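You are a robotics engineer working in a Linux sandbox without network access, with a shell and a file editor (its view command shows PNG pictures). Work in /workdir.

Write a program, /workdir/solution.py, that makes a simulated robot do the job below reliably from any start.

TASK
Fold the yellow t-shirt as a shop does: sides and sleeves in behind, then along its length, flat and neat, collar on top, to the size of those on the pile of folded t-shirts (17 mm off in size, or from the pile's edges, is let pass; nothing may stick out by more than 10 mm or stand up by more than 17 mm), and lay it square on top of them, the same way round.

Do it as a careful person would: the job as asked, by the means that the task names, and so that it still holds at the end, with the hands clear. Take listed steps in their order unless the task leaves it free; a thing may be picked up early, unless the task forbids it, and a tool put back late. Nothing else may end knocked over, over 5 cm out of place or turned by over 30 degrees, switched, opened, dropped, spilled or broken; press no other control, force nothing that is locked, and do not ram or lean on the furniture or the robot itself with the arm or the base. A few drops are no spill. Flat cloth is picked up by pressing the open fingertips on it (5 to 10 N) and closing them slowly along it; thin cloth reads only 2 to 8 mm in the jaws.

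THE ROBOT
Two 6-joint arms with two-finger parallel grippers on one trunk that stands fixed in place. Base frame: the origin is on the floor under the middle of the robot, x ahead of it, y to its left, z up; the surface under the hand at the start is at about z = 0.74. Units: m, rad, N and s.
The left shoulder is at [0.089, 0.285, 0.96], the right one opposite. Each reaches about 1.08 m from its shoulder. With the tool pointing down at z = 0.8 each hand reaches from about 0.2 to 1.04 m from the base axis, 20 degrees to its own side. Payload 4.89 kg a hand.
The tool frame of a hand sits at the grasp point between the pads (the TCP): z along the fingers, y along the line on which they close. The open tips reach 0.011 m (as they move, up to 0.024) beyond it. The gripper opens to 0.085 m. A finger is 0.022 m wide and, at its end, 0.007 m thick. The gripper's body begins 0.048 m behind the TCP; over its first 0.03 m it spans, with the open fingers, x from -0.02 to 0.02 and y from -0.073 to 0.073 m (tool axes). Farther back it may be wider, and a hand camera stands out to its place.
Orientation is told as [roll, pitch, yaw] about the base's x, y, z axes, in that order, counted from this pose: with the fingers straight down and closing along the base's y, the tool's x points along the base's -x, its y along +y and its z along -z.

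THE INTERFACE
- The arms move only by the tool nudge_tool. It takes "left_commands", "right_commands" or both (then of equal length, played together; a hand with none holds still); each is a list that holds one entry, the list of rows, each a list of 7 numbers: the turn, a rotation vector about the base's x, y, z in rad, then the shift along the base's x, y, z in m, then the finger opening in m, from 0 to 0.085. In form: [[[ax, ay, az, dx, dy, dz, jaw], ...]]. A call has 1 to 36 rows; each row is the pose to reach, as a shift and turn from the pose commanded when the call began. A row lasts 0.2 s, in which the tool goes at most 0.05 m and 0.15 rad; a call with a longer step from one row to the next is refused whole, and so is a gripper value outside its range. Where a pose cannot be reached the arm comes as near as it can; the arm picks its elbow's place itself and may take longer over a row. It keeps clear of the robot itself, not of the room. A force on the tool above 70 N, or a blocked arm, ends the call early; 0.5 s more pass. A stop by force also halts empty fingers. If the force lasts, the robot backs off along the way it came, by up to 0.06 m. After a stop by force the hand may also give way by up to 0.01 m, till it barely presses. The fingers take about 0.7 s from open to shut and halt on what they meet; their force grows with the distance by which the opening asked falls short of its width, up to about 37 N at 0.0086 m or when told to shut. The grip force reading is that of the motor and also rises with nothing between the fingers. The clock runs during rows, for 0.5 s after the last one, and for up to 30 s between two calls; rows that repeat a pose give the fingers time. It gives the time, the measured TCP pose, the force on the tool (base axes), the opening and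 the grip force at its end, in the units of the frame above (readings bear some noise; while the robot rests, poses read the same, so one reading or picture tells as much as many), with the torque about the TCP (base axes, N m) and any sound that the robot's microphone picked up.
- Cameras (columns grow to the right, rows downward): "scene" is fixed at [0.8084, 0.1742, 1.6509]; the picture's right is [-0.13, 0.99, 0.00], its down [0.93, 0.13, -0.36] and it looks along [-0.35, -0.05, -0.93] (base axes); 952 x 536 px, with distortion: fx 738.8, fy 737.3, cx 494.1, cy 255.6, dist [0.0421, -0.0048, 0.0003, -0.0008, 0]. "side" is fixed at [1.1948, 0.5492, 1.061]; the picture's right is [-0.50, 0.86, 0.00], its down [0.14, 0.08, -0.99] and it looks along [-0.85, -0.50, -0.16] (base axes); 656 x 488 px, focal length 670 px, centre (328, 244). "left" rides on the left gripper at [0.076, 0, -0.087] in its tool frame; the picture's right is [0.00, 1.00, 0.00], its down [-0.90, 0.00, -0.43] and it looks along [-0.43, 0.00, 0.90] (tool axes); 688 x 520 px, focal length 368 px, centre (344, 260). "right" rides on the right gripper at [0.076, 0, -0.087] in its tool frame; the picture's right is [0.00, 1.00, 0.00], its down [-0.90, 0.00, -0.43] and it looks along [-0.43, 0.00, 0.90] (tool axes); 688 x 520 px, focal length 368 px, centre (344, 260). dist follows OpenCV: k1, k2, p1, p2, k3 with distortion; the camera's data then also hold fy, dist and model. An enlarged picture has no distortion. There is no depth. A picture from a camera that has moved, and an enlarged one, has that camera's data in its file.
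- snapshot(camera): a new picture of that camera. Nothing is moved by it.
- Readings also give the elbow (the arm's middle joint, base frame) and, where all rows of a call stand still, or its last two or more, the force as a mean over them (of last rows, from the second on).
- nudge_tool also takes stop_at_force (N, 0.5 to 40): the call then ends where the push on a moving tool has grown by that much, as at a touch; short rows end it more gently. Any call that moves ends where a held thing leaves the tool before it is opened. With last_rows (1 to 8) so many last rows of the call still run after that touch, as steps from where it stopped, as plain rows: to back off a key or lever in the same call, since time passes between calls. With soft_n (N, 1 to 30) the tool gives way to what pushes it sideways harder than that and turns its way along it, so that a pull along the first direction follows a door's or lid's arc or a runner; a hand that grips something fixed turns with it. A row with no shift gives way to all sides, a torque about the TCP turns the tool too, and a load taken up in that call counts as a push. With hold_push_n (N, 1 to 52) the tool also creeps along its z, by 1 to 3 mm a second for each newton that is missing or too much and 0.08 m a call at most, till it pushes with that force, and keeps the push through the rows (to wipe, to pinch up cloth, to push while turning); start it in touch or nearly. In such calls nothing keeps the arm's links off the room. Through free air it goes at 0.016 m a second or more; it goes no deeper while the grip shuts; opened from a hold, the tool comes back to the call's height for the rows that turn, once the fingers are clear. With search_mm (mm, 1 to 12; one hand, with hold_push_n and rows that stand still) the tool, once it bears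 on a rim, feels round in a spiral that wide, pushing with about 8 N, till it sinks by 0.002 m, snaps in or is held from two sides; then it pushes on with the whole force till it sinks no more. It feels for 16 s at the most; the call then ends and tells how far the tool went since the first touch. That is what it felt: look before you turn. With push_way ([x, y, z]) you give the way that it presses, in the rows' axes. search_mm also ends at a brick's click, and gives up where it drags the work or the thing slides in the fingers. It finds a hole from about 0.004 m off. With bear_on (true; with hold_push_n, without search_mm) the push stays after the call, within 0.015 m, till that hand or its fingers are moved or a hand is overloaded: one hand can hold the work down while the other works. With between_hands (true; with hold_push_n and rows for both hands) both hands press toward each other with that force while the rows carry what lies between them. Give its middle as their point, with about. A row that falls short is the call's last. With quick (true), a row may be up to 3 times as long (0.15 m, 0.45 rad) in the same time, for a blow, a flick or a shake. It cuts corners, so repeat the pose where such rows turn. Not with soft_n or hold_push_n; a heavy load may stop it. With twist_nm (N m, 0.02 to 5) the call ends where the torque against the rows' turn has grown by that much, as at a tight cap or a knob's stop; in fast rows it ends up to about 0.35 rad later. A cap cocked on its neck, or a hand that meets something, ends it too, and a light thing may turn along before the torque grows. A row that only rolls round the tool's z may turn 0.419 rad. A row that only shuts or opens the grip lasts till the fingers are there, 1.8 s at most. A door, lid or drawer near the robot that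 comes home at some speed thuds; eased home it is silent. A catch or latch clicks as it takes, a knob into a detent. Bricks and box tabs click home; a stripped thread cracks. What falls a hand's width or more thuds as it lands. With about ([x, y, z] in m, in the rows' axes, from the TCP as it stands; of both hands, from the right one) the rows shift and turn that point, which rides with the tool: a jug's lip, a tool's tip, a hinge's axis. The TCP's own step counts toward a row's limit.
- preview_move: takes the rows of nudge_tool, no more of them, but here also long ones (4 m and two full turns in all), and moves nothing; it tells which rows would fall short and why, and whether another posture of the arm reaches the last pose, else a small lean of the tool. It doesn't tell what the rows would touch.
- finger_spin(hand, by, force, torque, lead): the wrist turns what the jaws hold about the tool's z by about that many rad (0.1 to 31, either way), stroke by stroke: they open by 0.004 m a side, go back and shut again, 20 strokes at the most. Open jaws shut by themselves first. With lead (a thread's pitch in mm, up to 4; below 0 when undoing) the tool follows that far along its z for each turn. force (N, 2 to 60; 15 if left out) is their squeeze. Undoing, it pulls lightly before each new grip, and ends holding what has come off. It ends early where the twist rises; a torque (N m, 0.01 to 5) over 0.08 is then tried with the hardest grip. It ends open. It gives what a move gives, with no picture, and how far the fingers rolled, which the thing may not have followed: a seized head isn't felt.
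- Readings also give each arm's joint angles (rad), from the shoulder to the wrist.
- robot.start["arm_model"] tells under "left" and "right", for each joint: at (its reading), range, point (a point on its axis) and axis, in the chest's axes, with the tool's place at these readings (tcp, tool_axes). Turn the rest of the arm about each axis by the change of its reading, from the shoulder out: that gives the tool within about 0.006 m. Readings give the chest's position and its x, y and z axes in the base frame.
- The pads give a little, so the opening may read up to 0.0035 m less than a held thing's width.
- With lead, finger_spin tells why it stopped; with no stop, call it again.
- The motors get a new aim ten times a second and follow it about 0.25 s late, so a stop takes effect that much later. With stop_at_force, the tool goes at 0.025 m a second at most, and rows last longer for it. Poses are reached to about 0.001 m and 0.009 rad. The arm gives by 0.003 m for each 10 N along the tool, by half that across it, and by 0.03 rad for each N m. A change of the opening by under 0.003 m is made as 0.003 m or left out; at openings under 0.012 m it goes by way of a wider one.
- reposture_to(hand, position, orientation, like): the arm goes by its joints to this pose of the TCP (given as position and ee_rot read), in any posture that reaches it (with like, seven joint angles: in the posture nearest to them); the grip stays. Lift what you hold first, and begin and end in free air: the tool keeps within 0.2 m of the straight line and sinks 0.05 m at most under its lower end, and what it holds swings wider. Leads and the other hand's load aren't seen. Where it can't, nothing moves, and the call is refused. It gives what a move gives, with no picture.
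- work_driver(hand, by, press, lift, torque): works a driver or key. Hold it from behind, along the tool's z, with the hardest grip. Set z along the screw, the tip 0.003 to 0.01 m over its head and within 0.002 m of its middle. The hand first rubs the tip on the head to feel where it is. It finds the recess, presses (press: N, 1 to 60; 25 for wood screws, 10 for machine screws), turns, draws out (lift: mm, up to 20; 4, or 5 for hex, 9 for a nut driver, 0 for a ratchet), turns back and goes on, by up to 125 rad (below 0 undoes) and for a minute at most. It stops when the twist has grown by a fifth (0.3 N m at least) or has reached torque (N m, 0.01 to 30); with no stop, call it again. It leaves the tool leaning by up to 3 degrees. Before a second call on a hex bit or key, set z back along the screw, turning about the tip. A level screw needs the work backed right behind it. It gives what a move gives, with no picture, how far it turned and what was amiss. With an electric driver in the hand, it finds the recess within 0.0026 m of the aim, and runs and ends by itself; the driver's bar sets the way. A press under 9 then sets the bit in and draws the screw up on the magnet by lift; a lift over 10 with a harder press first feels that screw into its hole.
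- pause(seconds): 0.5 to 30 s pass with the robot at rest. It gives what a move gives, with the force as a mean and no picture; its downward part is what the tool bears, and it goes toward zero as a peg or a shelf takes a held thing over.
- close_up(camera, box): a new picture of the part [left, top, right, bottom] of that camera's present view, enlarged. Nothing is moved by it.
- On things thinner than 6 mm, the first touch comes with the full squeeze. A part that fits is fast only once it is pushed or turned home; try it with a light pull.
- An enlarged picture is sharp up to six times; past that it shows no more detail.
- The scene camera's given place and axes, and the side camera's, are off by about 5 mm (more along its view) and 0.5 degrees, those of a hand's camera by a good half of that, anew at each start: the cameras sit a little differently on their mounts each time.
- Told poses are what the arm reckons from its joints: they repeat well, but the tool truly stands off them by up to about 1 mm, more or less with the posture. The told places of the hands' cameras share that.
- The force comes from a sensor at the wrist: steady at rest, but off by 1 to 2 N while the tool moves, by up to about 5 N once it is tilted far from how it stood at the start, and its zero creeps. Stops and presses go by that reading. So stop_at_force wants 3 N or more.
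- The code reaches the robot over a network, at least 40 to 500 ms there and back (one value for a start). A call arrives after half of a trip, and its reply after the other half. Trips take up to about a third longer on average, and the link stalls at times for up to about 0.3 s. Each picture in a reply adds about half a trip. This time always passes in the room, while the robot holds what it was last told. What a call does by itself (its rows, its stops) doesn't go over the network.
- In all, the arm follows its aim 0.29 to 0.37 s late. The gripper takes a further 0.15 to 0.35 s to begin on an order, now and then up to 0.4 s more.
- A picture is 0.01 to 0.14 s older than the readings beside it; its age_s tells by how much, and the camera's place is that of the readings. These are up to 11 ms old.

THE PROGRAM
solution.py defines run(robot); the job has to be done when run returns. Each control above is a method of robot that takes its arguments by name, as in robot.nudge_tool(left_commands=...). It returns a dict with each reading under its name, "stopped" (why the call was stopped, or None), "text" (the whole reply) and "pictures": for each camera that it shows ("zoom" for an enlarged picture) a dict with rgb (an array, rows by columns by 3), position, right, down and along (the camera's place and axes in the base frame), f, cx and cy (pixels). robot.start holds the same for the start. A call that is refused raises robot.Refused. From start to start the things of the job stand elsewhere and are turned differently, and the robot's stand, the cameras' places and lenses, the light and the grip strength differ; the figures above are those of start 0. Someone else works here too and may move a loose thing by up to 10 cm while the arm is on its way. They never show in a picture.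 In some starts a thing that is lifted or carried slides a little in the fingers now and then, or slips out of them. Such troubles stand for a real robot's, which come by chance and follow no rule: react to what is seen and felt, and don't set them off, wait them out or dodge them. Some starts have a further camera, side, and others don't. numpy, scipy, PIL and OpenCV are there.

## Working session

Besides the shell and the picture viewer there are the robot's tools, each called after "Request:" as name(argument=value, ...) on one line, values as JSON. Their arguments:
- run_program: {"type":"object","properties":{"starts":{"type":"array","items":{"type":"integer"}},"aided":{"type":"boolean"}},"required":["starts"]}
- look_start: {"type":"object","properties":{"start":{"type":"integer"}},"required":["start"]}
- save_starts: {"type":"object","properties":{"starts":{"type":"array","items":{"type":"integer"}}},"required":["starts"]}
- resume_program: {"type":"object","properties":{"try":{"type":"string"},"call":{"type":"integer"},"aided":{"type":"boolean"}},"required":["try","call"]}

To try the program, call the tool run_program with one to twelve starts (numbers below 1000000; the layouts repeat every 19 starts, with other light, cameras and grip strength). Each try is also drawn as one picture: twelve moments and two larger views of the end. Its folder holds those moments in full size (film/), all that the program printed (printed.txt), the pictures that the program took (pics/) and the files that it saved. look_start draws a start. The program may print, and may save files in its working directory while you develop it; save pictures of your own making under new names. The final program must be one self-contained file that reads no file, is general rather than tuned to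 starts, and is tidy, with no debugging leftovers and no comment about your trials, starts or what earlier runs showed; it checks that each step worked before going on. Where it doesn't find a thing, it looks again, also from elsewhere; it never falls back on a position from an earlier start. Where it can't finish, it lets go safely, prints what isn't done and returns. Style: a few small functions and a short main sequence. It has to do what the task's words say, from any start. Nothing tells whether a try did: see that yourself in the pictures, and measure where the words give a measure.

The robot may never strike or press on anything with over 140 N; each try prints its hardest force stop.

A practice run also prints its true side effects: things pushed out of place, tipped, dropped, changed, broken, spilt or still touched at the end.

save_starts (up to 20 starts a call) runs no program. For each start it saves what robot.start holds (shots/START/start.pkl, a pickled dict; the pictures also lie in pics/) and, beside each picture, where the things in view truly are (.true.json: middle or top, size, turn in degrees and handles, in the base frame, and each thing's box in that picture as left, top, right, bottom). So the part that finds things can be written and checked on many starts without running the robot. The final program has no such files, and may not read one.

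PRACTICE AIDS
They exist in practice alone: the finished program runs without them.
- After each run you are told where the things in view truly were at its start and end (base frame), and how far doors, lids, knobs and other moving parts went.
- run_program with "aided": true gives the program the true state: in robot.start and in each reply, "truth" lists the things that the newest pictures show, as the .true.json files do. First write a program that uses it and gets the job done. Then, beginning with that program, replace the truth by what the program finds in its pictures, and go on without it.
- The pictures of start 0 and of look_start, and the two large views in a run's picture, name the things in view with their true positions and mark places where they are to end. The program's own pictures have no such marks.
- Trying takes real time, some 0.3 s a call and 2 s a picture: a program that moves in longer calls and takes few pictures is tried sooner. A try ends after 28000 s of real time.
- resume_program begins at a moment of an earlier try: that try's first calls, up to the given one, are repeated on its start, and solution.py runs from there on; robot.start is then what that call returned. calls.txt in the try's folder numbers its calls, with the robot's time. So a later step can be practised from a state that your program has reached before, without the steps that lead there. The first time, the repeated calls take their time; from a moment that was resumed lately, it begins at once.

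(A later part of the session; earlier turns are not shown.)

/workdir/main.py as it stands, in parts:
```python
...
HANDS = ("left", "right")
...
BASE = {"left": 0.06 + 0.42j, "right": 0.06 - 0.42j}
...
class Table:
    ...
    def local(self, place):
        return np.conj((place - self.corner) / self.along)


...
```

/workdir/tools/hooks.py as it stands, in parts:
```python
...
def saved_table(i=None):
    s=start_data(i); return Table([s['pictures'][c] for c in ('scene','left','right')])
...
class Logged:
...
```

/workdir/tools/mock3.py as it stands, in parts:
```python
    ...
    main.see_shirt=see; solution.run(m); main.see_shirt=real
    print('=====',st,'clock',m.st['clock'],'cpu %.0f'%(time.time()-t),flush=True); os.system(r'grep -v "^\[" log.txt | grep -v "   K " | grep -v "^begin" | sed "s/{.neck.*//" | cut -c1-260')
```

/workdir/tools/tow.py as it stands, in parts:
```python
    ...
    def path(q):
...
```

```bash
cd /workdir && cp main.py tools/main_v35.py && cat tools/mock2.py && cat > solution.py <<'EOF'
import sys; sys.path.insert(0,'/workdir/tools')
from hooks import *
def run(robot):
    main.run(Logged(robot))
EOF
time timeout 550 python3 tools/mock3.py 5 6 2>&1 | cut -c1-220
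```

```text
import sys,os,pickle,glob,json; sys.path[:0]=['/workdir/tools','/workdir']
import numpy as np, geo
from base import ik,Rot,R0,norm,HANDS
class Mock:
    class Refused(Exception): pass
    def __init__(s,i,pics):
        s.start=pickle.load(open(f'/workdir/shots/{i%19}/start.pkl','rb')); s.st=dict(s.start); s.pics=pics; s.k=0
        s.start['truth']=[t for f in glob.glob(f'/workdir/shots/{i%19}/pics/*.true.json') for t in json.load(open(f))['things']]
        s.p={h:np.array(s.start[h+'_position']) for h in HANDS}; s.R={h:R0 for h in HANDS}; s.st['stopped']=None
    def nudge_tool(s,**kw):
        for h in HANDS:
            if h+'_commands' not in kw: continue
            rows=np.array(kw[h+'_commands'][0]); n=len(rows); assert 0<n<=36
            P=s.p[h]+rows[:,3:6]; R=Rot.from_rotvec(rows[:,:3]).as_matrix()@s.R[h]
            dp=norm(np.diff(np.vstack([s.p[h],P]),axis=0)); RR=np.concatenate([s.R[h][None],R])
            dr=Rot.from_matrix(RR[1:]@RR[:-1].transpose(0,2,1)).magnitude(); q=3 if kw.get('quick') else 1
            assert dp.max()<=0.05*q and dr.max()<=0.15*q,(dp.max(),dr.max())
            k=ik(h,P,R)
            if k['D'].max()>0.812 or abs(k['q6']).max()>3.0: print('   REACH',h,k['D'].max(),abs(k['q6']).max())
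            s.p[h],s.R[h]=P[-1],R[-1]
            s.st[h+'_position']=P[-1].round(4).tolist(); s.st[h+'_ee_rot']=Rot.from_matrix(R[-1]@R0.T).as_euler('xyz').tolist(); s.st[h+'_gripper_width']=max(rows[-1,6],0.004)
        s.st['clock']=round(s.st['clock']+0.2*n+0.7,1)
        return dict(s.st)
    def snapshot(s,camera):
        p=geo.loadpic(s.pics[s.k%len(s.pics)]); s.k+=1
        return dict(s.st,pictures={camera:p})
    def close_up(s,camera,box): return dict(s.st,pictures={'zoom':{'rgb':np.zeros((9,9,3),np.uint8)}})
    def pause(s,seconds): return dict(s.st)
if __name__=='__main__':
    st=int(sys.argv[1]); d=f'/tmp/runs/999_start{st}'; os.makedirs(d,exist_ok=True)
    pics=[os.path.abspath(f) for a in sys.argv[2:] for f in sorted(glob.glob('/workdir/runs/'+a)) if '/000_' not in f]
    os.chdir(d); open('log.txt','w')
    import solution
    m=Mock(st,pics); solution.run(m); print('clock',m.st['clock']); os.system(r'grep -v "^\[" log.txt | grep -v "   K " | grep -v "^right_\|^left_\|^chest\|^clock" | cut -c1-600')
===== 5 clock 225.7 cpu 69
   PILE (0.916-0.391j) local (0.69+0.185j) yaw 153.8 size 0.220 0.177 h 0.034
   SHIRT area 0.036 up False score 99 
   SHIRT area 0.036 up False score 98 
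   PLAN cost 1.83 end (0.495+0.26j) forward 10 grips {'left': ((0.445+0.156j), [-0.3, 0.37, -0.17]), 'right': ((0.312+0.331j), [-0.95, 0.03, 0.05])}
   PINCH {'left': ((0.445+0.156j), 'lean 0.41'), 'right': ((0.312+0.331j), 'lean 0.06')}
   SHIRT area 0.111 up True score 333 
   SLIDE (0.38+0.24j) (0.26+0.28j) 2.09
   SHIRT area 0.111 up True score 328 
   PLAN cost 12.47 end (0.12+0.245j) forward 175 grips {'left': ((0.446+0.186j), [-1.36, 0.07, -0.56]), 'right': ((0.267+0.461j), [-2.67, -0.02, 0.04])}
   PINCH {'left': ((0.446+0.186j), 'lean 0.56'), 'right': ((0.267+0.461j), 'lean 0.05')}
   SHIRT area 0.140 up False score 402 
   NO OPTION of 0
   PINCH {'right': ((0.207+0.451j), 'lean 0.05')}
   SHIRT area 0.116 up False score 300 
   PINCH {'right': ((0.446+0.36j), 'lean 0.05')}
   SHIRT area 0.107 up False score 272 
   PINCH {'right': ((0.169+0.028j), 'lean 0.05'), 'left': ((0.419+0.075j), 'lean 0.05')}
   SHIRT area 0.073 up False score 145 
   BOX strip 0.420 x 0.179 extent [-0.211 -0.098  0.099] top 0.813 local (0.245+0.234j)
   NO OPTION of 128
   WHY ['right', 'left'] ({'left': {'span': 0.797, 'roll': 0.79, 'wall': 0.439, 'table': 0.041}, 'right': {'span': 0.724, 'roll': 1.3, 'wall': 0.26, 'table': 0.05}}, -0.05, [2, 10, 9])
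   WHY ['right', 'left'] ({'left': {'span': 0.797, 'roll': 2.76, 'wall': 0.416, 'table': 0.05}, 'right': {'span': 0.724, 'roll': 1.3, 'wall': 0.26, 'table': 0.05}}, -0.045, [4, 9, 9])
   WHY ['right', 'left'] ({'left': {'span': 0.797, 'roll': 0.79, 'wall': 0.439, 'table': 0.041}, 'right': {'span': 0.724, 'roll': 2.52, 'wall': 0.26, 'table': 0.05}}, -0.029, [2, 10, 10])
   WHY ['right', 'left'] ({'left': {'span': 0.797, 'roll': 2.76, 'wall': 0.416, 'table': 0.05}, 'right': {'span': 0.724, 'roll': 2.52, 'wall': 0.26, 'table': 0.05}}, -0.05, [0, 9, 10])
   NO OPTION of 128
   WHY ['right', 'left'] ({'left': {'span': 0.797, 'roll': 0.8, 'wall': 0.431, 'table': 0.013}, 'right': {'span': 0.73, 'roll': 1.32, 'wall': 0.213, 'table': 0.05}}, -0.05, [2, 10, 9])
   WHY ['right', 'left'] ({'left': {'span': 0.797, 'roll': 2.67, 'wall': 0.408, 'table': 0.033}, 'right': {'span': 0.73, 'roll': 1.32, 'wall': 0.213, 'table': 0.05}}, -0.043, [3, 9, 9])
   WHY ['right', 'left'] ({'left': {'span': 0.797, 'roll': 0.8, 'wall': 0.431, 'table': 0.013}, 'right': {'span': 0.73, 'roll': 2.47, 'wall': 0.213, 'table': 0.05}}, -0.029, [2, 10, 10])
   WHY ['right', 'left'] ({'left': {'span': 0.797, 'roll': 2.67, 'wall': 0.408, 'table': 0.033}, 'right': {'span': 0.73, 'roll': 2.47, 'wall': 0.213, 'table': 0.05}}, -0.05, [0, 9, 10])
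   NO OPTION of 128
   WHY ['right', 'left'] ({'left': {'span': 0.797, 'roll': 0.71, 'wall': 0.404, 'table': 0.04}, 'right': {'span': 0.731, 'roll': 1.24, 'wall': 0.254, 'table': 0.05}}, -0.05, [1, 10, 9])
   WHY ['right', 'left'] ({'left': {'span': 0.797, 'roll': 2.86, 'wall': 0.381, 'table': 0.05}, 'right': {'span': 0.731, 'roll': 1.24, 'wall': 0.254, 'table': 0.05}}, -0.045, [4, 9, 9])
   WHY ['right', 'left'] ({'left': {'span': 0.797, 'roll': 0.71, 'wall': 0.404, 'table': 0.04}, 'right': {'span': 0.731, 'roll': 2.64, 'wall': 0.242, 'table': 0.05}}, -0.029, [0, 8, 12])
   WHY ['right', 'left'] ({'left': {'span': 0.797, 'roll': 2.86, 'wall': 0.381, 'table': 0.05}, 'right': {'span': 0.731, 'roll': 2.64, 'wall': 0.242, 'table': 0.05}}, -0.05, [0, 9, 10])
   NO OPTION of 128
   WHY ['right', 'left'] ({'left': {'span': 0.83, 'roll': 0.92, 'wall': 0.442, 'table': 0.018}, 'right': {'span': 0.722, 'roll': 1.39, 'wall': 0.157, 'table': 0.05}}, -0.05, [2, 10, 9])
   WHY ['right', 'left'] ({'left': {'span': 0.83, 'roll': 2.47, 'wall': 0.42, 'table': 0.037}, 'right': {'span': 0.722, 'roll': 1.39, 'wall': 0.157, 'table': 0.05}}, -0.043, [3, 9, 9])
   WHY ['right', 'left'] ({'left': {'span': 0.83, 'roll': 0.92, 'wall': 0.442, 'table': 0.018}, 'right': {'span': 0.722, 'roll': 2.25, 'wall': 0.157, 'table': 0.05}}, -0.029, [2, 10, 10])
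   WHY ['right', 'left'] ({'left': {'span': 0.83, 'roll': 2.47, 'wall': 0.42, 'table': 0.037}, 'right': {'span': 0.722, 'roll': 2.25, 'wall': 0.157, 'table': 0.05}}, -0.05, [0, 9, 10])
   NO OPTION of 112
   WHY ['right', 'left'] ({'left': {'span': 0.797, 'roll': 0.63, 'wall': 0.379, 'table': 0.05}, 'right': {'span': 0.726, 'roll': 1.17, 'wall': 0.245, 'table': 0.05}}, -0.05, [0, 10, 9])
   WHY ['right', 'left'] ({'left': {'span': 0.797, 'roll': 3.06, 'wall': 0.357, 'table': 0.05}, 'right': {'span': 0.726, 'roll': 1.17, 'wall': 0.245, 'table': 0.05}}, -0.047, [0, 8, 12])
   WHY ['right', 'left'] ({'left': {'span': 0.797, 'roll': 0.63, 'wall': 0.379, 'table': 0.05}, 'right': {'span': 0.726, 'roll': 2.81, 'wall': 0.224, 'table': 0.05}}, -0.047, [0, 8, 12])
   WHY ['right', 'left'] ({'left': {'span': 0.797, 'roll': 3.06, 'wall': 0.357, 'table': 0.05}, 'right': {'span': 0.726, 'roll': 2.81, 'wall': 0.224, 'table': 0.05}}, -0.05, [0, 9, 10])
   NO OPTION of 128
   WHY ['right', 'left'] ({'left': {'span': 0.797, 'roll': 0.89, 'wall': 0.481, 'table': 0.044}, 'right': {'span': 0.725, 'roll': 1.37, 'wall': 0.256, 'table': 0.05}}, -0.05, [3, 10, 9])
   WHY ['right', 'left'] ({'left': {'span': 0.797, 'roll': 2.64, 'wall': 0.458, 'table': 0.05}, 'right': {'span': 0.725, 'roll': 1.37, 'wall': 0.256, 'table': 0.05}}, -0.042, [4, 9, 9])
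   WHY ['right', 'left'] ({'left': {'span': 0.797, 'roll': 0.89, 'wall': 0.481, 'table': 0.044}, 'right': {'span': 0.725, 'roll': 2.32, 'wall': 0.256, 'table': 0.05}}, -0.029, [3, 10, 10])
   WHY ['right', 'left'] ({'left': {'span': 0.797, 'roll': 2.64, 'wall': 0.458, 'table': 0.05}, 'right': {'span': 0.725, 'roll': 2.32, 'wall': 0.256, 'table': 0.05}}, -0.05, [0, 9, 10])
   NO OPTION of 128
   WHY ['right', 'left'] ({'left': {'span': 0.797, 'roll': 0.81, 'wall': 0.454, 'table': 0.05}, 'right': {'span': 0.731, 'roll': 1.3, 'wall': 0.29, 'table': 0.05}}, -0.05, [3, 10, 9])
   WHY ['right', 'left'] ({'left': {'span': 0.797, 'roll': 2.84, 'wall': 0.431, 'table': 0.05}, 'right': {'span': 0.731, 'roll': 1.3, 'wall': 0.29, 'table': 0.05}}, -0.044, [5, 9, 9])
   WHY ['right', 'left'] ({'left': {'span': 0.797, 'roll': 0.81, 'wall': 0.454, 'table': 0.05}, 'right': {'span': 0.731, 'roll': 2.52, 'wall': 0.29, 'table': 0.05}}, -0.029, [3, 10, 10])
   WHY ['right', 'left'] ({'left': {'span': 0.797, 'roll': 2.84, 'wall': 0.431, 'table': 0.05}, 'right': {'span': 0.731, 'roll': 2.52, 'wall': 0.29, 'table': 0.05}}, -0.05, [0, 9, 10])
   NO OPTION of 128
   WHY ['right', 'left'] ({'left': {'span': 0.866, 'roll': 1.06, 'wall': 0.424, 'table': 0.034}, 'right': {'span': 0.708, 'roll': 1.46, 'wall': 0.106, 'table': 0.05}}, -0.05, [2, 10, 9])
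   WHY ['right', 'left'] ({'left': {'span': 0.866, 'roll': 2.26, 'wall': 0.424, 'table': 0.05}, 'right': {'span': 0.708, 'roll': 1.46, 'wall': 0.106, 'table': 0.05}}, -0.042, [3, 9, 9])
   WHY ['right', 'left'] ({'left': {'span': 0.866, 'roll': 1.06, 'wall': 0.424, 'table': 0.034}, 'right': {'span': 0.708, 'roll': 2.01, 'wall': 0.106, 'table': 0.05}}, -0.029, [2, 10, 10])
   WHY ['right', 'left'] ({'left': {'span': 0.866, 'roll': 2.26, 'wall': 0.424, 'table': 0.05}, 'right': {'span': 0.708, 'roll': 2.01, 'wall': 0.106, 'table': 0.05}}, -0.05, [0, 9, 10])
   NO OPTION of 128
   WHY ['right', 'left'] ({'left': {'span': 0.797, 'roll': 0.99, 'wall': 0.484, 'table': 0.028}, 'right': {'span': 0.713, 'roll': 1.44, 'wall': 0.199, 'table': 0.05}}, -0.05, [3, 10, 9])
   WHY ['right', 'left'] ({'left': {'span': 0.797, 'roll': 2.44, 'wall': 0.461, 'table': 0.046}, 'right': {'span': 0.713, 'roll': 1.44, 'wall': 0.199, 'table': 0.05}}, -0.042, [4, 9, 9])
   WHY ['right', 'left'] ({'left': {'span': 0.797, 'roll': 0.99, 'wall': 0.484, 'table': 0.028}, 'right': {'span': 0.713, 'roll': 2.1, 'wall': 0.199, 'table': 0.05}}, -0.029, [3, 10, 10])
   WHY ['right', 'left'] ({'left': {'span': 0.797, 'roll': 2.44, 'wall': 0.461, 'table': 0.046}, 'right': {'span': 0.713, 'roll': 2.1, 'wall': 0.199, 'table': 0.05}}, -0.05, [0, 9, 10])
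   NO OPTION of 128
   WHY ['right', 'left'] ({'left': {'span': 0.797, 'roll': 0.72, 'wall': 0.428, 'table': 0.05}, 'right': {'span': 0.73, 'roll': 1.22, 'wall': 0.289, 'table': 0.05}}, -0.05, [5, 10, 9])
   WHY ['right', 'left'] ({'left': {'span': 0.797, 'roll': 3.03, 'wall': 0.407, 'table': 0.05}, 'right': {'span': 0.73, 'roll': 1.22, 'wall': 0.289, 'table': 0.05}}, -0.045, [7, 9, 9])
   WHY ['right', 'left'] ({'left': {'span': 0.797, 'roll': 0.72, 'wall': 0.428, 'table': 0.05}, 'right': {'span': 0.73, 'roll': 2.7, 'wall': 0.274, 'table': 0.05}}, -0.035, [0, 8, 12])
   WHY ['right', 'left'] ({'left': {'span': 0.797, 'roll': 3.03, 'wall': 0.407, 'table': 0.05}, 'right': {'span': 0.73, 'roll': 2.7, 'wall': 0.274, 'table': 0.05}}, -0.05, [0, 9, 10])
   NO OPTION of 128
   WHY ['right', 'left'] ({'left': {'span': 0.797, 'roll': 1.02, 'wall': 0.561, 'table': 0.05}, 'right': {'span': 0.724, 'roll': 1.45, 'wall': 0.325, 'table': 0.05}}, -0.05, [5, 10, 9])
   WHY ['right', 'left'] ({'left': {'span': 0.797, 'roll': 2.59, 'wall': 0.538, 'table': 0.05}, 'right': {'span': 0.724, 'roll': 1.45, 'wall': 0.325, 'table': 0.05}}, -0.043, [6, 9, 9])
   WHY ['right', 'left'] ({'left': {'span': 0.797, 'roll': 1.02, 'wall': 0.561, 'table': 0.05}, 'right': {'span': 0.724, 'roll': 2.03, 'wall': 0.325, 'table': 0.05}}, -0.029, [5, 10, 10])
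   WHY ['right', 'left'] ({'left': {'span': 0.797, 'roll': 2.59, 'wall': 0.538, 'table': 0.05}, 'right': {'span': 0.724, 'roll': 2.03, 'wall': 0.325, 'table': 0.05}}, -0.05, [0, 9, 10])
   NO OPTION of 128
   WHY ['right', 'left'] ({'left': {'span': 0.797, 'roll': 0.89, 'wall': 0.504, 'table': 0.05}, 'right': {'span': 0.734, 'roll': 1.35, 'wall': 0.325, 'table': 0.05}}, -0.05, [5, 10, 9])
   WHY ['right', 'left'] ({'left': {'span': 0.797, 'roll': 2.81, 'wall': 0.481, 'table': 0.05}, 'right': {'span': 0.734, 'roll': 1.35, 'wall': 0.325, 'table': 0.05}}, -0.042, [7, 9, 9])
   WHY ['right', 'left'] ({'left': {'span': 0.797, 'roll': 0.89, 'wall': 0.504, 'table': 0.05}, 'right': {'span': 0.734, 'roll': 2.37, 'wall': 0.325, 'table': 0.05}}, -0.029, [5, 10, 10])
   WHY ['right', 'left'] ({'left': {'span': 0.797, 'roll': 2.81, 'wall': 0.481, 'table': 0.05}, 'right': {'span': 0.734, 'roll': 2.37, 'wall': 0.325, 'table': 0.05}}, -0.05, [0, 9, 10])
   NO OPTION of 128
   WHY ['right', 'left'] ({'left': {'span': 0.827, 'roll': 1.12, 'wall': 0.473, 'table': 0.037}, 'right': {'span': 0.694, 'roll': 1.51, 'wall': 0.148, 'table': 0.05}}, -0.05, [2, 10, 9])
   WHY ['right', 'left'] ({'left': {'span': 0.827, 'roll': 2.23, 'wall': 0.464, 'table': 0.05}, 'right': {'span': 0.694, 'roll': 1.51, 'wall': 0.148, 'table': 0.05}}, -0.038, [4, 9, 9])
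   WHY ['right', 'left'] ({'left': {'span': 0.827, 'roll': 1.12, 'wall': 0.473, 'table': 0.037}, 'right': {'span': 0.694, 'roll': 1.82, 'wall': 0.148, 'table': 0.05}}, -0.029, [2, 10, 10])
   WHY ['right', 'left'] ({'left': {'span': 0.827, 'roll': 2.23, 'wall': 0.464, 'table': 0.05}, 'right': {'span': 0.694, 'roll': 1.82, 'wall': 0.148, 'table': 0.05}}, -0.05, [0, 9, 10])
   NO OPTION of 128
   WHY ['right', 'left'] ({'left': {'span': 0.797, 'roll': 1.07, 'wall': 0.524, 'table': 0.05}, 'right': {'span': 0.707, 'roll': 1.49, 'wall': 0.242, 'table': 0.05}}, -0.05, [4, 10, 9])
   WHY ['right', 'left'] ({'left': {'span': 0.797, 'roll': 2.4, 'wall': 0.502, 'table': 0.05}, 'right': {'span': 0.707, 'roll': 1.49, 'wall': 0.242, 'table': 0.05}}, -0.041, [5, 9, 9])
   WHY ['right', 'left'] ({'left': {'span': 0.797, 'roll': 1.07, 'wall': 0.524, 'table': 0.05}, 'right': {'span': 0.707, 'roll': 1.89, 'wall': 0.242, 'table': 0.05}}, -0.029, [4, 10, 10])
   WHY ['right', 'left'] ({'left': {'span': 0.797, 'roll': 2.4, 'wall': 0.502, 'table': 0.05}, 'right': {'span': 0.707, 'roll': 1.89, 'wall': 0.242, 'table': 0.05}}, -0.05, [0, 9, 10])
   NO OPTION of 128
   WHY ['right', 'left'] ({'left': {'span': 0.797, 'roll': 0.79, 'wall': 0.478, 'table': 0.05}, 'right': {'span': 0.737, 'roll': 1.27, 'wall': 0.319, 'table': 0.05}}, -0.05, [6, 10, 9])
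   WHY ['right', 'left'] ({'left': {'span': 0.797, 'roll': 3.0, 'wall': 0.457, 'table': 0.05}, 'right': {'span': 0.737, 'roll': 1.27, 'wall': 0.319, 'table': 0.05}}, -0.044, [8, 9, 9])
   WHY ['right', 'left'] ({'left': {'span': 0.797, 'roll': 0.79, 'wall': 0.478, 'table': 0.05}, 'right': {'span': 0.737, 'roll': 2.56, 'wall': 0.319, 'table': 0.05}}, -0.029, [5, 10, 10])
   WHY ['right', 'left'] ({'left': {'span': 0.797, 'roll': 3.0, 'wall': 0.457, 'table': 0.05}, 'right': {'span': 0.737, 'roll': 2.56, 'wall': 0.319, 'table': 0.05}}, -0.05, [0, 9, 10])
< truncated lines 130-1128 >
...': {'span': 0.625, 'roll': 2.39, 'wall': 0.512, 'table': 0.05}, 'right': {'span': 0.498, 'roll': 1.19, 'wall': 0.16, 'table': 0.05}}, -0.05, [8, 9, 10])
   WHY ['left', 'right'] ({'left': {'span': 0.625, 'roll': 2.39, 'wall': 0.512, 'table': 0.05}, 'right': {'span': 0.498, 'roll': 2.84, 'wall': 0.16, 'table': 0.05}}, -0.037, [5, 9, 9])
   NO OPTION of 128
   WHY ['left', 'right'] ({'left': {'span': 0.57, 'roll': 0.96, 'wall': 0.504, 'table': 0.05}, 'right': {'span': 0.537, 'roll': 1.47, 'wall': 0.134, 'table': 0.05}}, -0.029, [5, 10, 10])
   WHY ['left', 'right'] ({'left': {'span': 0.57, 'roll': 0.96, 'wall': 0.504, 'table': 0.05}, 'right': {'span': 0.537, 'roll': 2.04, 'wall': 0.134, 'table': 0.05}}, -0.05, [0, 10, 9])
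   WHY ['left', 'right'] ({'left': {'span': 0.57, 'roll': 3.01, 'wall': 0.482, 'table': 0.05}, 'right': {'span': 0.537, 'roll': 1.47, 'wall': 0.134, 'table': 0.05}}, -0.05, [8, 9, 10])
   WHY ['left', 'right'] ({'left': {'span': 0.57, 'roll': 3.01, 'wall': 0.482, 'table': 0.05}, 'right': {'span': 0.537, 'roll': 2.04, 'wall': 0.134, 'table': 0.05}}, -0.037, [5, 9, 9])
   NO OPTION of 128
   WHY ['left', 'right'] ({'left': {'span': 0.649, 'roll': 1.41, 'wall': 0.509, 'table': 0.05}, 'right': {'span': 0.474, 'roll': 1.05, 'wall': 0.16, 'table': 0.05}}, -0.029, [5, 10, 10])
   WHY ['left', 'right'] ({'left': {'span': 0.649, 'roll': 1.41, 'wall': 0.509, 'table': 0.05}, 'right': {'span': 0.474, 'roll': 3.11, 'wall': 0.16, 'table': 0.05}}, -0.05, [0, 10, 9])
   WHY ['left', 'right'] ({'left': {'span': 0.649, 'roll': 2.02, 'wall': 0.488, 'table': 0.05}, 'right': {'span': 0.474, 'roll': 1.05, 'wall': 0.16, 'table': 0.05}}, -0.05, [8, 9, 10])
   WHY ['left', 'right'] ({'left': {'span': 0.649, 'roll': 2.02, 'wall': 0.488, 'table': 0.05}, 'right': {'span': 0.474, 'roll': 3.11, 'wall': 0.16, 'table': 0.05}}, -0.037, [5, 9, 9])
   NO OPTION of 128
   WHY ['left', 'right'] ({'left': {'span': 0.541, 'roll': 0.8, 'wall': 0.448, 'table': 0.05}, 'right': {'span': 0.553, 'roll': 1.54, 'wall': 0.138, 'table': -0.268}}, -0.05, [0, 10, 9])
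   WHY ['left', 'right'] ({'left': {'span': 0.541, 'roll': 0.8, 'wall': 0.448, 'table': 0.05}, 'right': {'span': 0.553, 'roll': 1.79, 'wall': 0.138, 'table': -0.268}}, -0.029, [5, 10, 10])
   WHY ['left', 'right'] ({'left': {'span': 0.541, 'roll': 3.12, 'wall': 0.427, 'table': 0.05}, 'right': {'span': 0.553, 'roll': 1.54, 'wall': 0.138, 'table': -0.268}}, -0.037, [5, 9, 9])
   WHY ['left', 'right'] ({'left': {'span': 0.541, 'roll': 3.12, 'wall': 0.427, 'table': 0.05}, 'right': {'span': 0.553, 'roll': 1.79, 'wall': 0.138, 'table': -0.268}}, -0.05, [8, 9, 10])
   NO OPTION of 128
   WHY ['left', 'right'] ({'left': {'span': 0.751, 'roll': 1.02, 'wall': 0.425, 'table': 0.05}, 'right': {'span': 0.555, 'roll': 1.56, 'wall': 0.158, 'table': -0.003}}, -0.029, [5, 10, 10])
   WHY ['left', 'right'] ({'left': {'span': 0.751, 'roll': 1.02, 'wall': 0.425, 'table': 0.05}, 'right': {'span': 0.555, 'roll': 1.62, 'wall': 0.158, 'table': -0.003}}, -0.05, [0, 10, 9])
   WHY ['left', 'right'] ({'left': {'span': 0.751, 'roll': 2.65, 'wall': 0.402, 'table': 0.05}, 'right': {'span': 0.555, 'roll': 1.56, 'wall': 0.158, 'table': -0.003}}, -0.05, [8, 9, 10])
   WHY ['left', 'right'] ({'left': {'span': 0.751, 'roll': 2.65, 'wall': 0.402, 'table': 0.05}, 'right': {'span': 0.555, 'roll': 1.62, 'wall': 0.158, 'table': -0.003}}, -0.037, [5, 9, 9])
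   NO OPTION of 128
   WHY ['left', 'right'] ({'left': {'span': 0.663, 'roll': 1.0, 'wall': 0.461, 'table': 0.05}, 'right': {'span': 0.482, 'roll': 1.5, 'wall': 0.113, 'table': -0.02}}, -0.065, [10, 10, 23])
   WHY ['left', 'right'] ({'left': {'span': 0.663, 'roll': 1.0, 'wall': 0.461, 'table': 0.05}, 'right': {'span': 0.482, 'roll': 2.1, 'wall': 0.113, 'table': -0.02}}, -0.065, [10, 10, 23])
   WHY ['left', 'right'] ({'left': {'span': 0.663, 'roll': 2.8, 'wall': 0.438, 'table': 0.05}, 'right': {'span': 0.482, 'roll': 1.5, 'wall': 0.113, 'table': -0.02}}, -0.063, [10, 9, 23])
   WHY ['left', 'right'] ({'left': {'span': 0.663, 'roll': 2.8, 'wall': 0.438, 'table': 0.05}, 'right': {'span': 0.482, 'roll': 2.1, 'wall': 0.113, 'table': -0.02}}, -0.063, [10, 9, 23])
   NO OPTION of 128
   WHY ['left', 'right'] ({'left': {'span': 0.63, 'roll': 1.05, 'wall': 0.511, 'table': 0.05}, 'right': {'span': 0.498, 'roll': 1.41, 'wall': 0.123, 'table': 0.05}}, -0.029, [5, 10, 10])
   WHY ['left', 'right'] ({'left': {'span': 0.63, 'roll': 1.05, 'wall': 0.511, 'table': 0.05}, 'right': {'span': 0.498, 'roll': 2.34, 'wall': 0.123, 'table': 0.05}}, -0.05, [0, 10, 9])
   WHY ['left', 'right'] ({'left': {'span': 0.63, 'roll': 2.76, 'wall': 0.488, 'table': 0.05}, 'right': {'span': 0.498, 'roll': 1.41, 'wall': 0.123, 'table': 0.05}}, -0.05, [8, 9, 10])
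   WHY ['left', 'right'] ({'left': {'span': 0.63, 'roll': 2.76, 'wall': 0.488, 'table': 0.05}, 'right': {'span': 0.498, 'roll': 2.34, 'wall': 0.123, 'table': 0.05}}, -0.037, [5, 9, 9])
   NO OPTION of 128
   WHY ['left', 'right'] ({'left': {'span': 0.691, 'roll': 1.15, 'wall': 0.435, 'table': 0.05}, 'right': {'span': 0.463, 'roll': 1.37, 'wall': 0.115, 'table': 0.05}}, -0.029, [5, 10, 10])
   WHY ['left', 'right'] ({'left': {'span': 0.691, 'roll': 1.15, 'wall': 0.435, 'table': 0.05}, 'right': {'span': 0.463, 'roll': 2.62, 'wall': 0.115, 'table': 0.05}}, -0.05, [0, 10, 9])
   WHY ['left', 'right'] ({'left': {'span': 0.691, 'roll': 2.5, 'wall': 0.412, 'table': 0.05}, 'right': {'span': 0.463, 'roll': 1.37, 'wall': 0.115, 'table': 0.05}}, -0.05, [8, 9, 10])
   WHY ['left', 'right'] ({'left': {'span': 0.691, 'roll': 2.5, 'wall': 0.412, 'table': 0.05}, 'right': {'span': 0.463, 'roll': 2.62, 'wall': 0.115, 'table': 0.05}}, -0.037, [5, 9, 9])
   NO OPTION of 128
   WHY ['left', 'right'] ({'left': {'span': 0.634, 'roll': 0.84, 'wall': 0.404, 'table': 0.05}, 'right': {'span': 0.497, 'roll': 1.51, 'wall': 0.156, 'table': -0.275}}, -0.05, [0, 10, 9])
   WHY ['left', 'right'] ({'left': {'span': 0.634, 'roll': 0.84, 'wall': 0.404, 'table': 0.05}, 'right': {'span': 0.497, 'roll': 2.24, 'wall': 0.156, 'table': -0.275}}, -0.029, [5, 10, 10])
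   WHY ['left', 'right'] ({'left': {'span': 0.634, 'roll': 3.07, 'wall': 0.382, 'table': 0.05}, 'right': {'span': 0.497, 'roll': 1.51, 'wall': 0.156, 'table': -0.275}}, -0.037, [5, 9, 9])
   WHY ['left', 'right'] ({'left': {'span': 0.634, 'roll': 3.07, 'wall': 0.382, 'table': 0.05}, 'right': {'span': 0.497, 'roll': 2.24, 'wall': 0.156, 'table': -0.275}}, -0.05, [8, 9, 10])
   NO OPTION of 128
   WHY ['left', 'right'] ({'left': {'span': 0.657, 'roll': 1.21, 'wall': 0.485, 'table': 0.05}, 'right': {'span': 0.479, 'roll': 1.28, 'wall': 0.137, 'table': 0.05}}, -0.029, [5, 10, 10])
   WHY ['left', 'right'] ({'left': {'span': 0.657, 'roll': 1.21, 'wall': 0.485, 'table': 0.05}, 'right': {'span': 0.479, 'roll': 2.75, 'wall': 0.137, 'table': 0.05}}, -0.05, [0, 10, 9])
   WHY ['left', 'right'] ({'left': {'span': 0.657, 'roll': 2.45, 'wall': 0.462, 'table': 0.05}, 'right': {'span': 0.479, 'roll': 1.28, 'wall': 0.137, 'table': 0.05}}, -0.05, [8, 9, 10])
   WHY ['left', 'right'] ({'left': {'span': 0.657, 'roll': 2.45, 'wall': 0.462, 'table': 0.05}, 'right': {'span': 0.479, 'roll': 2.75, 'wall': 0.137, 'table': 0.05}}, -0.037, [5, 9, 9])
   NO OPTION of 128
   WHY ['left', 'right'] ({'left': {'span': 0.601, 'roll': 0.9, 'wall': 0.454, 'table': 0.05}, 'right': {'span': 0.515, 'roll': 1.55, 'wall': 0.126, 'table': -0.28}}, -0.029, [5, 10, 10])
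   WHY ['left', 'right'] ({'left': {'span': 0.601, 'roll': 0.9, 'wall': 0.454, 'table': 0.05}, 'right': {'span': 0.515, 'roll': 1.73, 'wall': 0.126, 'table': -0.28}}, -0.05, [0, 10, 9])
   WHY ['left', 'right'] ({'left': {'span': 0.601, 'roll': 3.04, 'wall': 0.432, 'table': 0.05}, 'right': {'span': 0.515, 'roll': 1.55, 'wall': 0.126, 'table': -0.28}}, -0.05, [8, 9, 10])
   WHY ['left', 'right'] ({'left': {'span': 0.601, 'roll': 3.04, 'wall': 0.432, 'table': 0.05}, 'right': {'span': 0.515, 'roll': 1.73, 'wall': 0.126, 'table': -0.28}}, -0.037, [5, 9, 9])
   NO OPTION of 128
   WHY ['left', 'right'] ({'left': {'span': 0.598, 'roll': 1.12, 'wall': 0.561, 'table': 0.05}, 'right': {'span': 0.519, 'roll': 1.33, 'wall': 0.146, 'table': 0.05}}, -0.029, [5, 10, 10])
   WHY ['left', 'right'] ({'left': {'span': 0.598, 'roll': 1.12, 'wall': 0.561, 'table': 0.05}, 'right': {'span': 0.519, 'roll': 2.49, 'wall': 0.146, 'table': 0.05}}, -0.05, [0, 10, 9])
   WHY ['left', 'right'] ({'left': {'span': 0.598, 'roll': 2.72, 'wall': 0.538, 'table': 0.05}, 'right': {'span': 0.519, 'roll': 1.33, 'wall': 0.146, 'table': 0.05}}, -0.05, [8, 9, 10])
   WHY ['left', 'right'] ({'left': {'span': 0.598, 'roll': 2.72, 'wall': 0.538, 'table': 0.05}, 'right': {'span': 0.519, 'roll': 2.49, 'wall': 0.146, 'table': 0.05}}, -0.037, [5, 9, 9])
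   NO OPTION of 128
   WHY ['left', 'right'] ({'left': {'span': 0.716, 'roll': 1.3, 'wall': 0.409, 'table': 0.05}, 'right': {'span': 0.442, 'roll': 1.23, 'wall': 0.131, 'table': 0.05}}, -0.029, [5, 10, 10])
   WHY ['left', 'right'] ({'left': {'span': 0.716, 'roll': 1.3, 'wall': 0.409, 'table': 0.05}, 'right': {'span': 0.442, 'roll': 2.96, 'wall': 0.131, 'table': 0.05}}, -0.05, [0, 10, 9])
   WHY ['left', 'right'] ({'left': {'span': 0.716, 'roll': 2.18, 'wall': 0.388, 'table': 0.05}, 'right': {'span': 0.442, 'roll': 1.23, 'wall': 0.131, 'table': 0.05}}, -0.05, [8, 9, 10])
   WHY ['left', 'right'] ({'left': {'span': 0.716, 'roll': 2.18, 'wall': 0.388, 'table': 0.05}, 'right': {'span': 0.442, 'roll': 2.96, 'wall': 0.131, 'table': 0.05}}, -0.037, [5, 9, 9])
   NO OPTION of 128
   WHY ['left', 'right'] ({'left': {'span': 0.605, 'roll': 0.67, 'wall': 0.348, 'table': 0.05}, 'right': {'span': 0.509, 'roll': 1.38, 'wall': 0.154, 'table': -0.221}}, -0.063, [9, 8, 12])
   WHY ['left', 'right'] ({'left': {'span': 0.605, 'roll': 0.67, 'wall': 0.348, 'table': 0.05}, 'right': {'span': 0.509, 'roll': 2.96, 'wall': 0.154, 'table': -0.221}}, -0.063, [9, 8, 12])
   WHY ['left', 'right'] ({'left': {'span': 0.605, 'roll': 3.13, 'wall': 0.327, 'table': 0.05}, 'right': {'span': 0.509, 'roll': 1.38, 'wall': 0.154, 'table': -0.221}}, -0.063, [9, 8, 12])
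   WHY ['left', 'right'] ({'left': {'span': 0.605, 'roll': 3.13, 'wall': 0.327, 'table': 0.05}, 'right': {'span': 0.509, 'roll': 2.96, 'wall': 0.154, 'table': -0.221}}, -0.063, [9, 8, 12])
   NO OPTION of 128
   WHY ['left', 'right'] ({'left': {'span': 0.681, 'roll': 1.36, 'wall': 0.459, 'table': 0.05}, 'right': {'span': 0.456, 'roll': 1.14, 'wall': 0.155, 'table': 0.05}}, -0.029, [5, 10, 10])
   WHY ['left', 'right'] ({'left': {'span': 0.681, 'roll': 1.36, 'wall': 0.459, 'table': 0.05}, 'right': {'span': 0.456, 'roll': 3.05, 'wall': 0.155, 'table': 0.05}}, -0.05, [0, 10, 9])
   WHY ['left', 'right'] ({'left': {'span': 0.681, 'roll': 2.11, 'wall': 0.438, 'table': 0.05}, 'right': {'span': 0.456, 'roll': 1.14, 'wall': 0.155, 'table': 0.05}}, -0.05, [8, 9, 10])
   WHY ['left', 'right'] ({'left': {'span': 0.681, 'roll': 2.11, 'wall': 0.438, 'table': 0.05}, 'right': {'span': 0.456, 'roll': 3.05, 'wall': 0.155, 'table': 0.05}}, -0.037, [5, 9, 9])
   NO OPTION of 128
   WHY ['left', 'right'] ({'left': {'span': 0.572, 'roll': 0.73, 'wall': 0.398, 'table': 0.05}, 'right': {'span': 0.529, 'roll': 1.46, 'wall': 0.153, 'table': -0.259}}, -0.05, [0, 10, 9])
   WHY ['left', 'right'] ({'left': {'span': 0.572, 'roll': 0.73, 'wall': 0.398, 'table': 0.05}, 'right': {'span': 0.529, 'roll': 2.4, 'wall': 0.153, 'table': -0.259}}, -0.029, [5, 10, 10])
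   WHY ['left', 'right'] ({'left': {'span': 0.572, 'roll': 3.09, 'wall': 0.377, 'table': 0.05}, 'right': {'span': 0.529, 'roll': 1.46, 'wall': 0.153, 'table': -0.259}}, -0.037, [5, 9, 9])
   WHY ['left', 'right'] ({'left': {'span': 0.572, 'roll': 3.09, 'wall': 0.377, 'table': 0.05}, 'right': {'span': 0.529, 'roll': 2.4, 'wall': 0.153, 'table': -0.259}}, -0.05, [8, 9, 10])
   NO OPTION of 128
   WHY ['left', 'right'] ({'left': {'span': 0.625, 'roll': 1.27, 'wall': 0.535, 'table': 0.05}, 'right': {'span': 0.498, 'roll': 1.19, 'wall': 0.16, 'table': 0.05}}, -0.029, [5, 10, 10])
   WHY ['left', 'right'] ({'left': {'span': 0.625, 'roll': 1.27, 'wall': 0.535, 'table': 0.05}, 'right': {'span': 0.498, 'roll': 2.84, 'wall': 0.16, 'table': 0.05}}, -0.05, [0, 10, 9])
   WHY ['left', 'right'] ({'left': {'span': 0.625, 'roll': 2.39, 'wall': 0.512, 'table': 0.05}, 'right': {'span': 0.498, 'roll': 1.19, 'wall': 0.16, 'table': 0.05}}, -0.05, [8, 9, 10])
   WHY ['left', 'right'] ({'left': {'span': 0.625, 'roll': 2.39, 'wall': 0.512, 'table': 0.05}, 'right': {'span': 0.498, 'roll': 2.84, 'wall': 0.16, 'table': 0.05}}, -0.037, [5, 9, 9])
   NO OPTION of 128
   WHY ['left', 'right'] ({'left': {'span': 0.57, 'roll': 0.96, 'wall': 0.504, 'table': 0.05}, 'right': {'span': 0.537, 'roll': 1.47, 'wall': 0.134, 'table': 0.05}}, -0.029, [5, 10, 10])
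   WHY ['left', 'right'] ({'left': {'span': 0.57, 'roll': 0.96, 'wall': 0.504, 'table': 0.05}, 'right': {'span': 0.537, 'roll': 2.04, 'wall': 0.134, 'table': 0.05}}, -0.05, [0, 10, 9])
   WHY ['left', 'right'] ({'left': {'span': 0.57, 'roll': 3.01, 'wall': 0.482, 'table': 0.05}, 'right': {'span': 0.537, 'roll': 1.47, 'wall': 0.134, 'table': 0.05}}, -0.05, [8, 9, 10])
   WHY ['left', 'right'] ({'left': {'span': 0.57, 'roll': 3.01, 'wall': 0.482, 'table': 0.05}, 'right': {'span': 0.537, 'roll': 2.04, 'wall': 0.134, 'table': 0.05}}, -0.037, [5, 9, 9])
   NO OPTION of 128
   WHY ['left', 'right'] ({'left': {'span': 0.649, 'roll': 1.41, 'wall': 0.509, 'table': 0.05}, 'right': {'span': 0.474, 'roll': 1.05, 'wall': 0.16, 'table': 0.05}}, -0.029, [5, 10, 10])
   WHY ['left', 'right'] ({'left': {'span': 0.649, 'roll': 1.41, 'wall': 0.509, 'table': 0.05}, 'right': {'span': 0.474, 'roll': 3.11, 'wall': 0.16, 'table': 0.05}}, -0.05, [0, 10, 9])
   WHY ['left', 'right'] ({'left': {'span': 0.649, 'roll': 2.02, 'wall': 0.488, 'table': 0.05}, 'right': {'span': 0.474, 'roll': 1.05, 'wall': 0.16, 'table': 0.05}}, -0.05, [8, 9, 10])
   WHY ['left', 'right'] ({'left': {'span': 0.649, 'roll': 2.02, 'wall': 0.488, 'table': 0.05}, 'right': {'span': 0.474, 'roll': 3.11, 'wall': 0.16, 'table': 0.05}}, -0.037, [5, 9, 9])
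   NO OPTION of 128
   WHY ['left', 'right'] ({'left': {'span': 0.541, 'roll': 0.8, 'wall': 0.448, 'table': 0.05}, 'right': {'span': 0.553, 'roll': 1.54, 'wall': 0.138, 'table': -0.268}}, -0.05, [0, 10, 9])
   WHY ['left', 'right'] ({'left': {'span': 0.541, 'roll': 0.8, 'wall': 0.448, 'table': 0.05}, 'right': {'span': 0.553, 'roll': 1.79, 'wall': 0.138, 'table': -0.268}}, -0.029, [5, 10, 10])
   WHY ['left', 'right'] ({'left': {'span': 0.541, 'roll': 3.12, 'wall': 0.427, 'table': 0.05}, 'right': {'span': 0.553, 'roll': 1.54, 'wall': 0.138, 'table': -0.268}}, -0.037, [5, 9, 9])
   WHY ['left', 'right'] ({'left': {'span': 0.541, 'roll': 3.12, 'wall': 0.427, 'table': 0.05}, 'right': {'span': 0.553, 'roll': 1.79, 'wall': 0.138, 'table': -0.268}}, -0.05, [8, 9, 10])
   PRINT Setback: the collar end does not fold over
real	4m37.239s
user	4m32.343s
sys	0m3.708s
```

```bash
cd /workdir && python3 - <<'EOF'
import sys; sys.path.insert(0,'tools')
from hooks import *
import json,glob
for st in range(19):
    t=saved_table(st)
    f=glob.glob(f'shots/{st}/pics/*scene.true.json') or glob.glob(f'shots/{st}/**/*scene*.true.json',recursive=True)
    d=json.load(open(f[0])); d=d if isinstance(d,list) else d.get('things',d)
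    s=''
    for x in d:
        if 'yellow' in x['name'] or 'blue' in x['name']:
            c=x.get('centre') or x.get('middle'); z=t.local(complex(c[0],c[1])); s+=' %s (%.2f,%.2f)'%(x['name'][:12],z.real,z.imag)
    print(st,'along %.0f'%np.degrees(np.angle(t.along)),*['%s(%.2f,%.2f)'%(h[0],t.local(BASE[h]).real,t.local(BASE[h]).imag) for h in HANDS],s)
EOF
```

```text
0 along 45 l(0.16,-0.46) r(-0.44,0.14)  yellow t-shi (0.35,0.24) folded blue  (0.66,0.27)
1 along 45 l(0.15,-0.50) r(-0.44,0.09)  yellow t-shi (0.39,0.22) folded blue  (0.71,0.19)
2 along 45 l(0.16,-0.46) r(-0.44,0.13)  yellow t-shi (0.40,0.21)
3 along 46 l(0.16,-0.51) r(-0.44,0.08)  yellow t-shi (0.39,0.18)
4 along 44 l(0.14,-0.50) r(-0.45,0.10)  yellow t-shi (0.31,0.26)
5 along 0 l(-0.17,-0.63) r(-0.17,0.21)  yellow t-shi (0.42,0.26)
6 along 0 l(-0.17,-0.37) r(-0.17,0.47)  yellow t-shi (0.35,0.15)
7 along 0 l(-0.17,-0.47) r(-0.17,0.37)  yellow t-shi (0.34,0.17)
8 along 0 l(-0.23,-0.67) r(-0.23,0.17)  yellow t-shi (0.37,0.26)
9 along 0 l(-0.17,-0.67) r(-0.17,0.17)  yellow t-shi (0.37,0.27)
10 along 44 l(0.14,-0.45) r(-0.45,0.15)  yellow t-shi (0.35,0.16)
11 along 45 l(0.16,-0.55) r(-0.44,0.04)  yellow t-shi (0.32,0.25) folded blue  (0.64,0.18)
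12 along 45 l(0.16,-0.55) r(-0.44,0.04)  yellow t-shi (0.39,0.24)
13 along 45 l(0.16,-0.55) r(-0.44,0.04)  yellow t-shi (0.36,0.14)
14 along 44 l(0.14,-0.35) r(-0.45,0.25)  yellow t-shi (0.38,0.14) folded blue  (0.64,0.29)
15 along 45 l(0.16,-0.47) r(-0.44,0.13)  yellow t-shi (0.35,0.13) folded blue  (0.67,0.18)
16 along 45 l(0.15,-0.56) r(-0.45,0.03)  yellow t-shi (0.33,0.18) folded blue  (0.65,0.17)
17 along 46 l(0.16,-0.55) r(-0.44,0.04)  yellow t-shi (0.34,0.17)
18 along 0 l(-0.23,-0.67) r(-0.23,0.17)  yellow t-shi (0.42,0.18)
```

```bash
cd /workdir && sed -i 's#grep -v "^begin" | sed#grep -v "^begin\\|WHY" | uniq -c | cut -c5- | sed#; s#cut -c1-260#cut -c1-170 | head -40#' tools/mock3.py && for s in 5 6; do echo == $s; grep -v '^\[\|   K \|^begin\|WHY\|NO OPT' /tmp/runs/999_start$s/log.txt | sed "s/{.neck.*//" | cut -c1-170 | head -32; done
```

```text
== 5
   PILE (0.916-0.391j) local (0.69+0.185j) yaw 153.8 size 0.220 0.177 h 0.034
   SHIRT area 0.036 up False score 99 
   SHIRT area 0.036 up False score 98 
   PLAN cost 1.83 end (0.495+0.26j) forward 10 grips {'left': ((0.445+0.156j), [-0.3, 0.37, -0.17]), 'right': ((0.312+0.331j), [-0.95, 0.03, 0.05])}
   PINCH {'left': ((0.445+0.156j), 'lean 0.41'), 'right': ((0.312+0.331j), 'lean 0.06')}
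   SHIRT area 0.111 up True score 333 
   SLIDE (0.38+0.24j) (0.26+0.28j) 2.09
   SHIRT area 0.111 up True score 328 
   PLAN cost 12.47 end (0.12+0.245j) forward 175 grips {'left': ((0.446+0.186j), [-1.36, 0.07, -0.56]), 'right': ((0.267+0.461j), [-2.67, -0.02, 0.04])}
   PINCH {'left': ((0.446+0.186j), 'lean 0.56'), 'right': ((0.267+0.461j), 'lean 0.05')}
   SHIRT area 0.140 up False score 402 
   PINCH {'right': ((0.207+0.451j), 'lean 0.05')}
   SHIRT area 0.116 up False score 300 
   PINCH {'right': ((0.446+0.36j), 'lean 0.05')}
   SHIRT area 0.107 up False score 272 
   PINCH {'right': ((0.169+0.028j), 'lean 0.05'), 'left': ((0.419+0.075j), 'lean 0.05')}
   SHIRT area 0.073 up False score 145 
   BOX strip 0.420 x 0.179 extent [-0.211 -0.098  0.099] top 0.813 local (0.245+0.234j)
   SLIDE (0.26+0.23j) (0.27+0.14j) -0.09
   PINCH {'right': ((0.074+0.214j), 'lean 0.65'), 'left': ((0.075+0.073j), 'lean 0.45')}
   BOX bundle 0.247 x 0.180 extent [-0.124 -0.095  0.095] top 0.813 local (0.428+0.139j)
   PILE (0.916-0.39j) local (0.69+0.184j) yaw 153.6 size 0.220 0.177 h 0.034
   SLIDE (0.41+0.14j) (0.43+0.07j) -2.03
   PINCH {'right': ((0.494+0.109j), 'lean 0.13')}
   BOX onpile 0.255 x 0.185 extent [-0.128 -0.098  0.098] top 0.813 local (0.69+0.184j)
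   RESULT off (up,side) mm (0.2-0.5j) turn 0.0 misfit 18
   PRINT misfit 0.017923432162524854
== 6
   PILE (0.958-0.187j) local (0.728+0.237j) yaw -171.7 size 0.221 0.181 h 0.034
   SHIRT area 0.036 up False score 96 
   SHIRT area 0.036 up False score 98 
   PLAN cost 0.18 end (0.21+0.29j) forward 160 grips {'left': ((0.338+0.05j), [0.06, -0.02, -0.05]), 'right': ((0.293+0.266j), [-0.47, 0.0, 0.05])}
   PINCH {'left': ((0.338+0.05j), 'lean 0.05'), 'right': ((0.293+0.266j), 'lean 0.05')}
   SHIRT area 0.111 up False score 331 
   PLAN cost 0.34 end (0.165+0.305j) forward 165 grips {'left': ((0.461+0.141j), [-1.34, -0.05, -0.01]), 'right': ((0.364+0.457j), [-2.4, -0.03, 0.04])}
   PINCH {'left': ((0.461+0.141j), 'lean 0.05'), 'right': ((0.364+0.457j), 'lean 0.05')}
   SHIRT area 0.141 up True score 402 
   PLAN cost 2.84 end (0.495+0.245j) forward -5 grips {'left': ((0.107+0.15j), [-1.84, 0.05, -0.01]), 'right': ((0.193+0.469j), [-0.78, 0.04, 0.04])}
   PINCH {'left': ((0.107+0.15j), 'lean 0.05'), 'right': ((0.193+0.469j), 'lean 0.05')}
   SHIRT area 0.140 up False score 407 
   PINCH {'left': ((0.409+0.039j), 'lean 0.24'), 'right': ((0.17+0.13j), 'lean 0.05')}
   SHIRT area 0.108 up False score 275 
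   PINCH {'right': ((0.446+0.462j), 'lean 0.05')}
   SHIRT area 0.084 up False score 176 
   PINCH {'right': ((0.196+0.415j), 'lean 0.05')}
   SHIRT area 0.075 up False score 149 
   BOX strip 0.420 x 0.183 extent [-0.211 -0.101  0.1  ] top 0.813 local (0.37+0.256j)
   PRINT Setback: the collar end does not fold over
   PILE (0.958-0.187j) local (0.728+0.237j) yaw -171.7 size 0.221 0.181 h 0.034
   SHIRT area 0.075 up False score 149 
   SLIDE (0.37+0.26j) (0.22+0.22j) 0.52
   SHIRT area 0.075 up False score 149 
   PLAN cost 0.06 end (0.195+0.29j) forward 165 grips {'left': ((0.296+0.05j), [-0.43, 0.1, -0.1]), 'right': ((0.406+0.206j), [-1.49, -0.06, 0.12])}
   PINCH {'left': ((0.296+0.05j), 'lean 0.14'), 'right': ((0.406+0.206j), 'lean 0.14')}
   SHIRT area 0.140 up True score 405 
   PLAN cost 2.84 end (0.495+0.245j) forward -5 grips {'left': ((0.137+0.135j), [-1.84, 0.05, -0.01]), 'right': ((0.223+0.454j), [-0.78, 0.04, 0.04])}
   PINCH {'left': ((0.137+0.135j), 'lean 0.05'), 'right': ((0.223+0.454j), 'lean 0.05')}
   SHIRT area 0.140 up False score 407 
   PINCH {'left': ((0.408+0.039j), 'lean 0.24'), 'right': ((0.17+0.13j), 'lean 0.05')}
   SHIRT area 0.108 up False score 279 
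```

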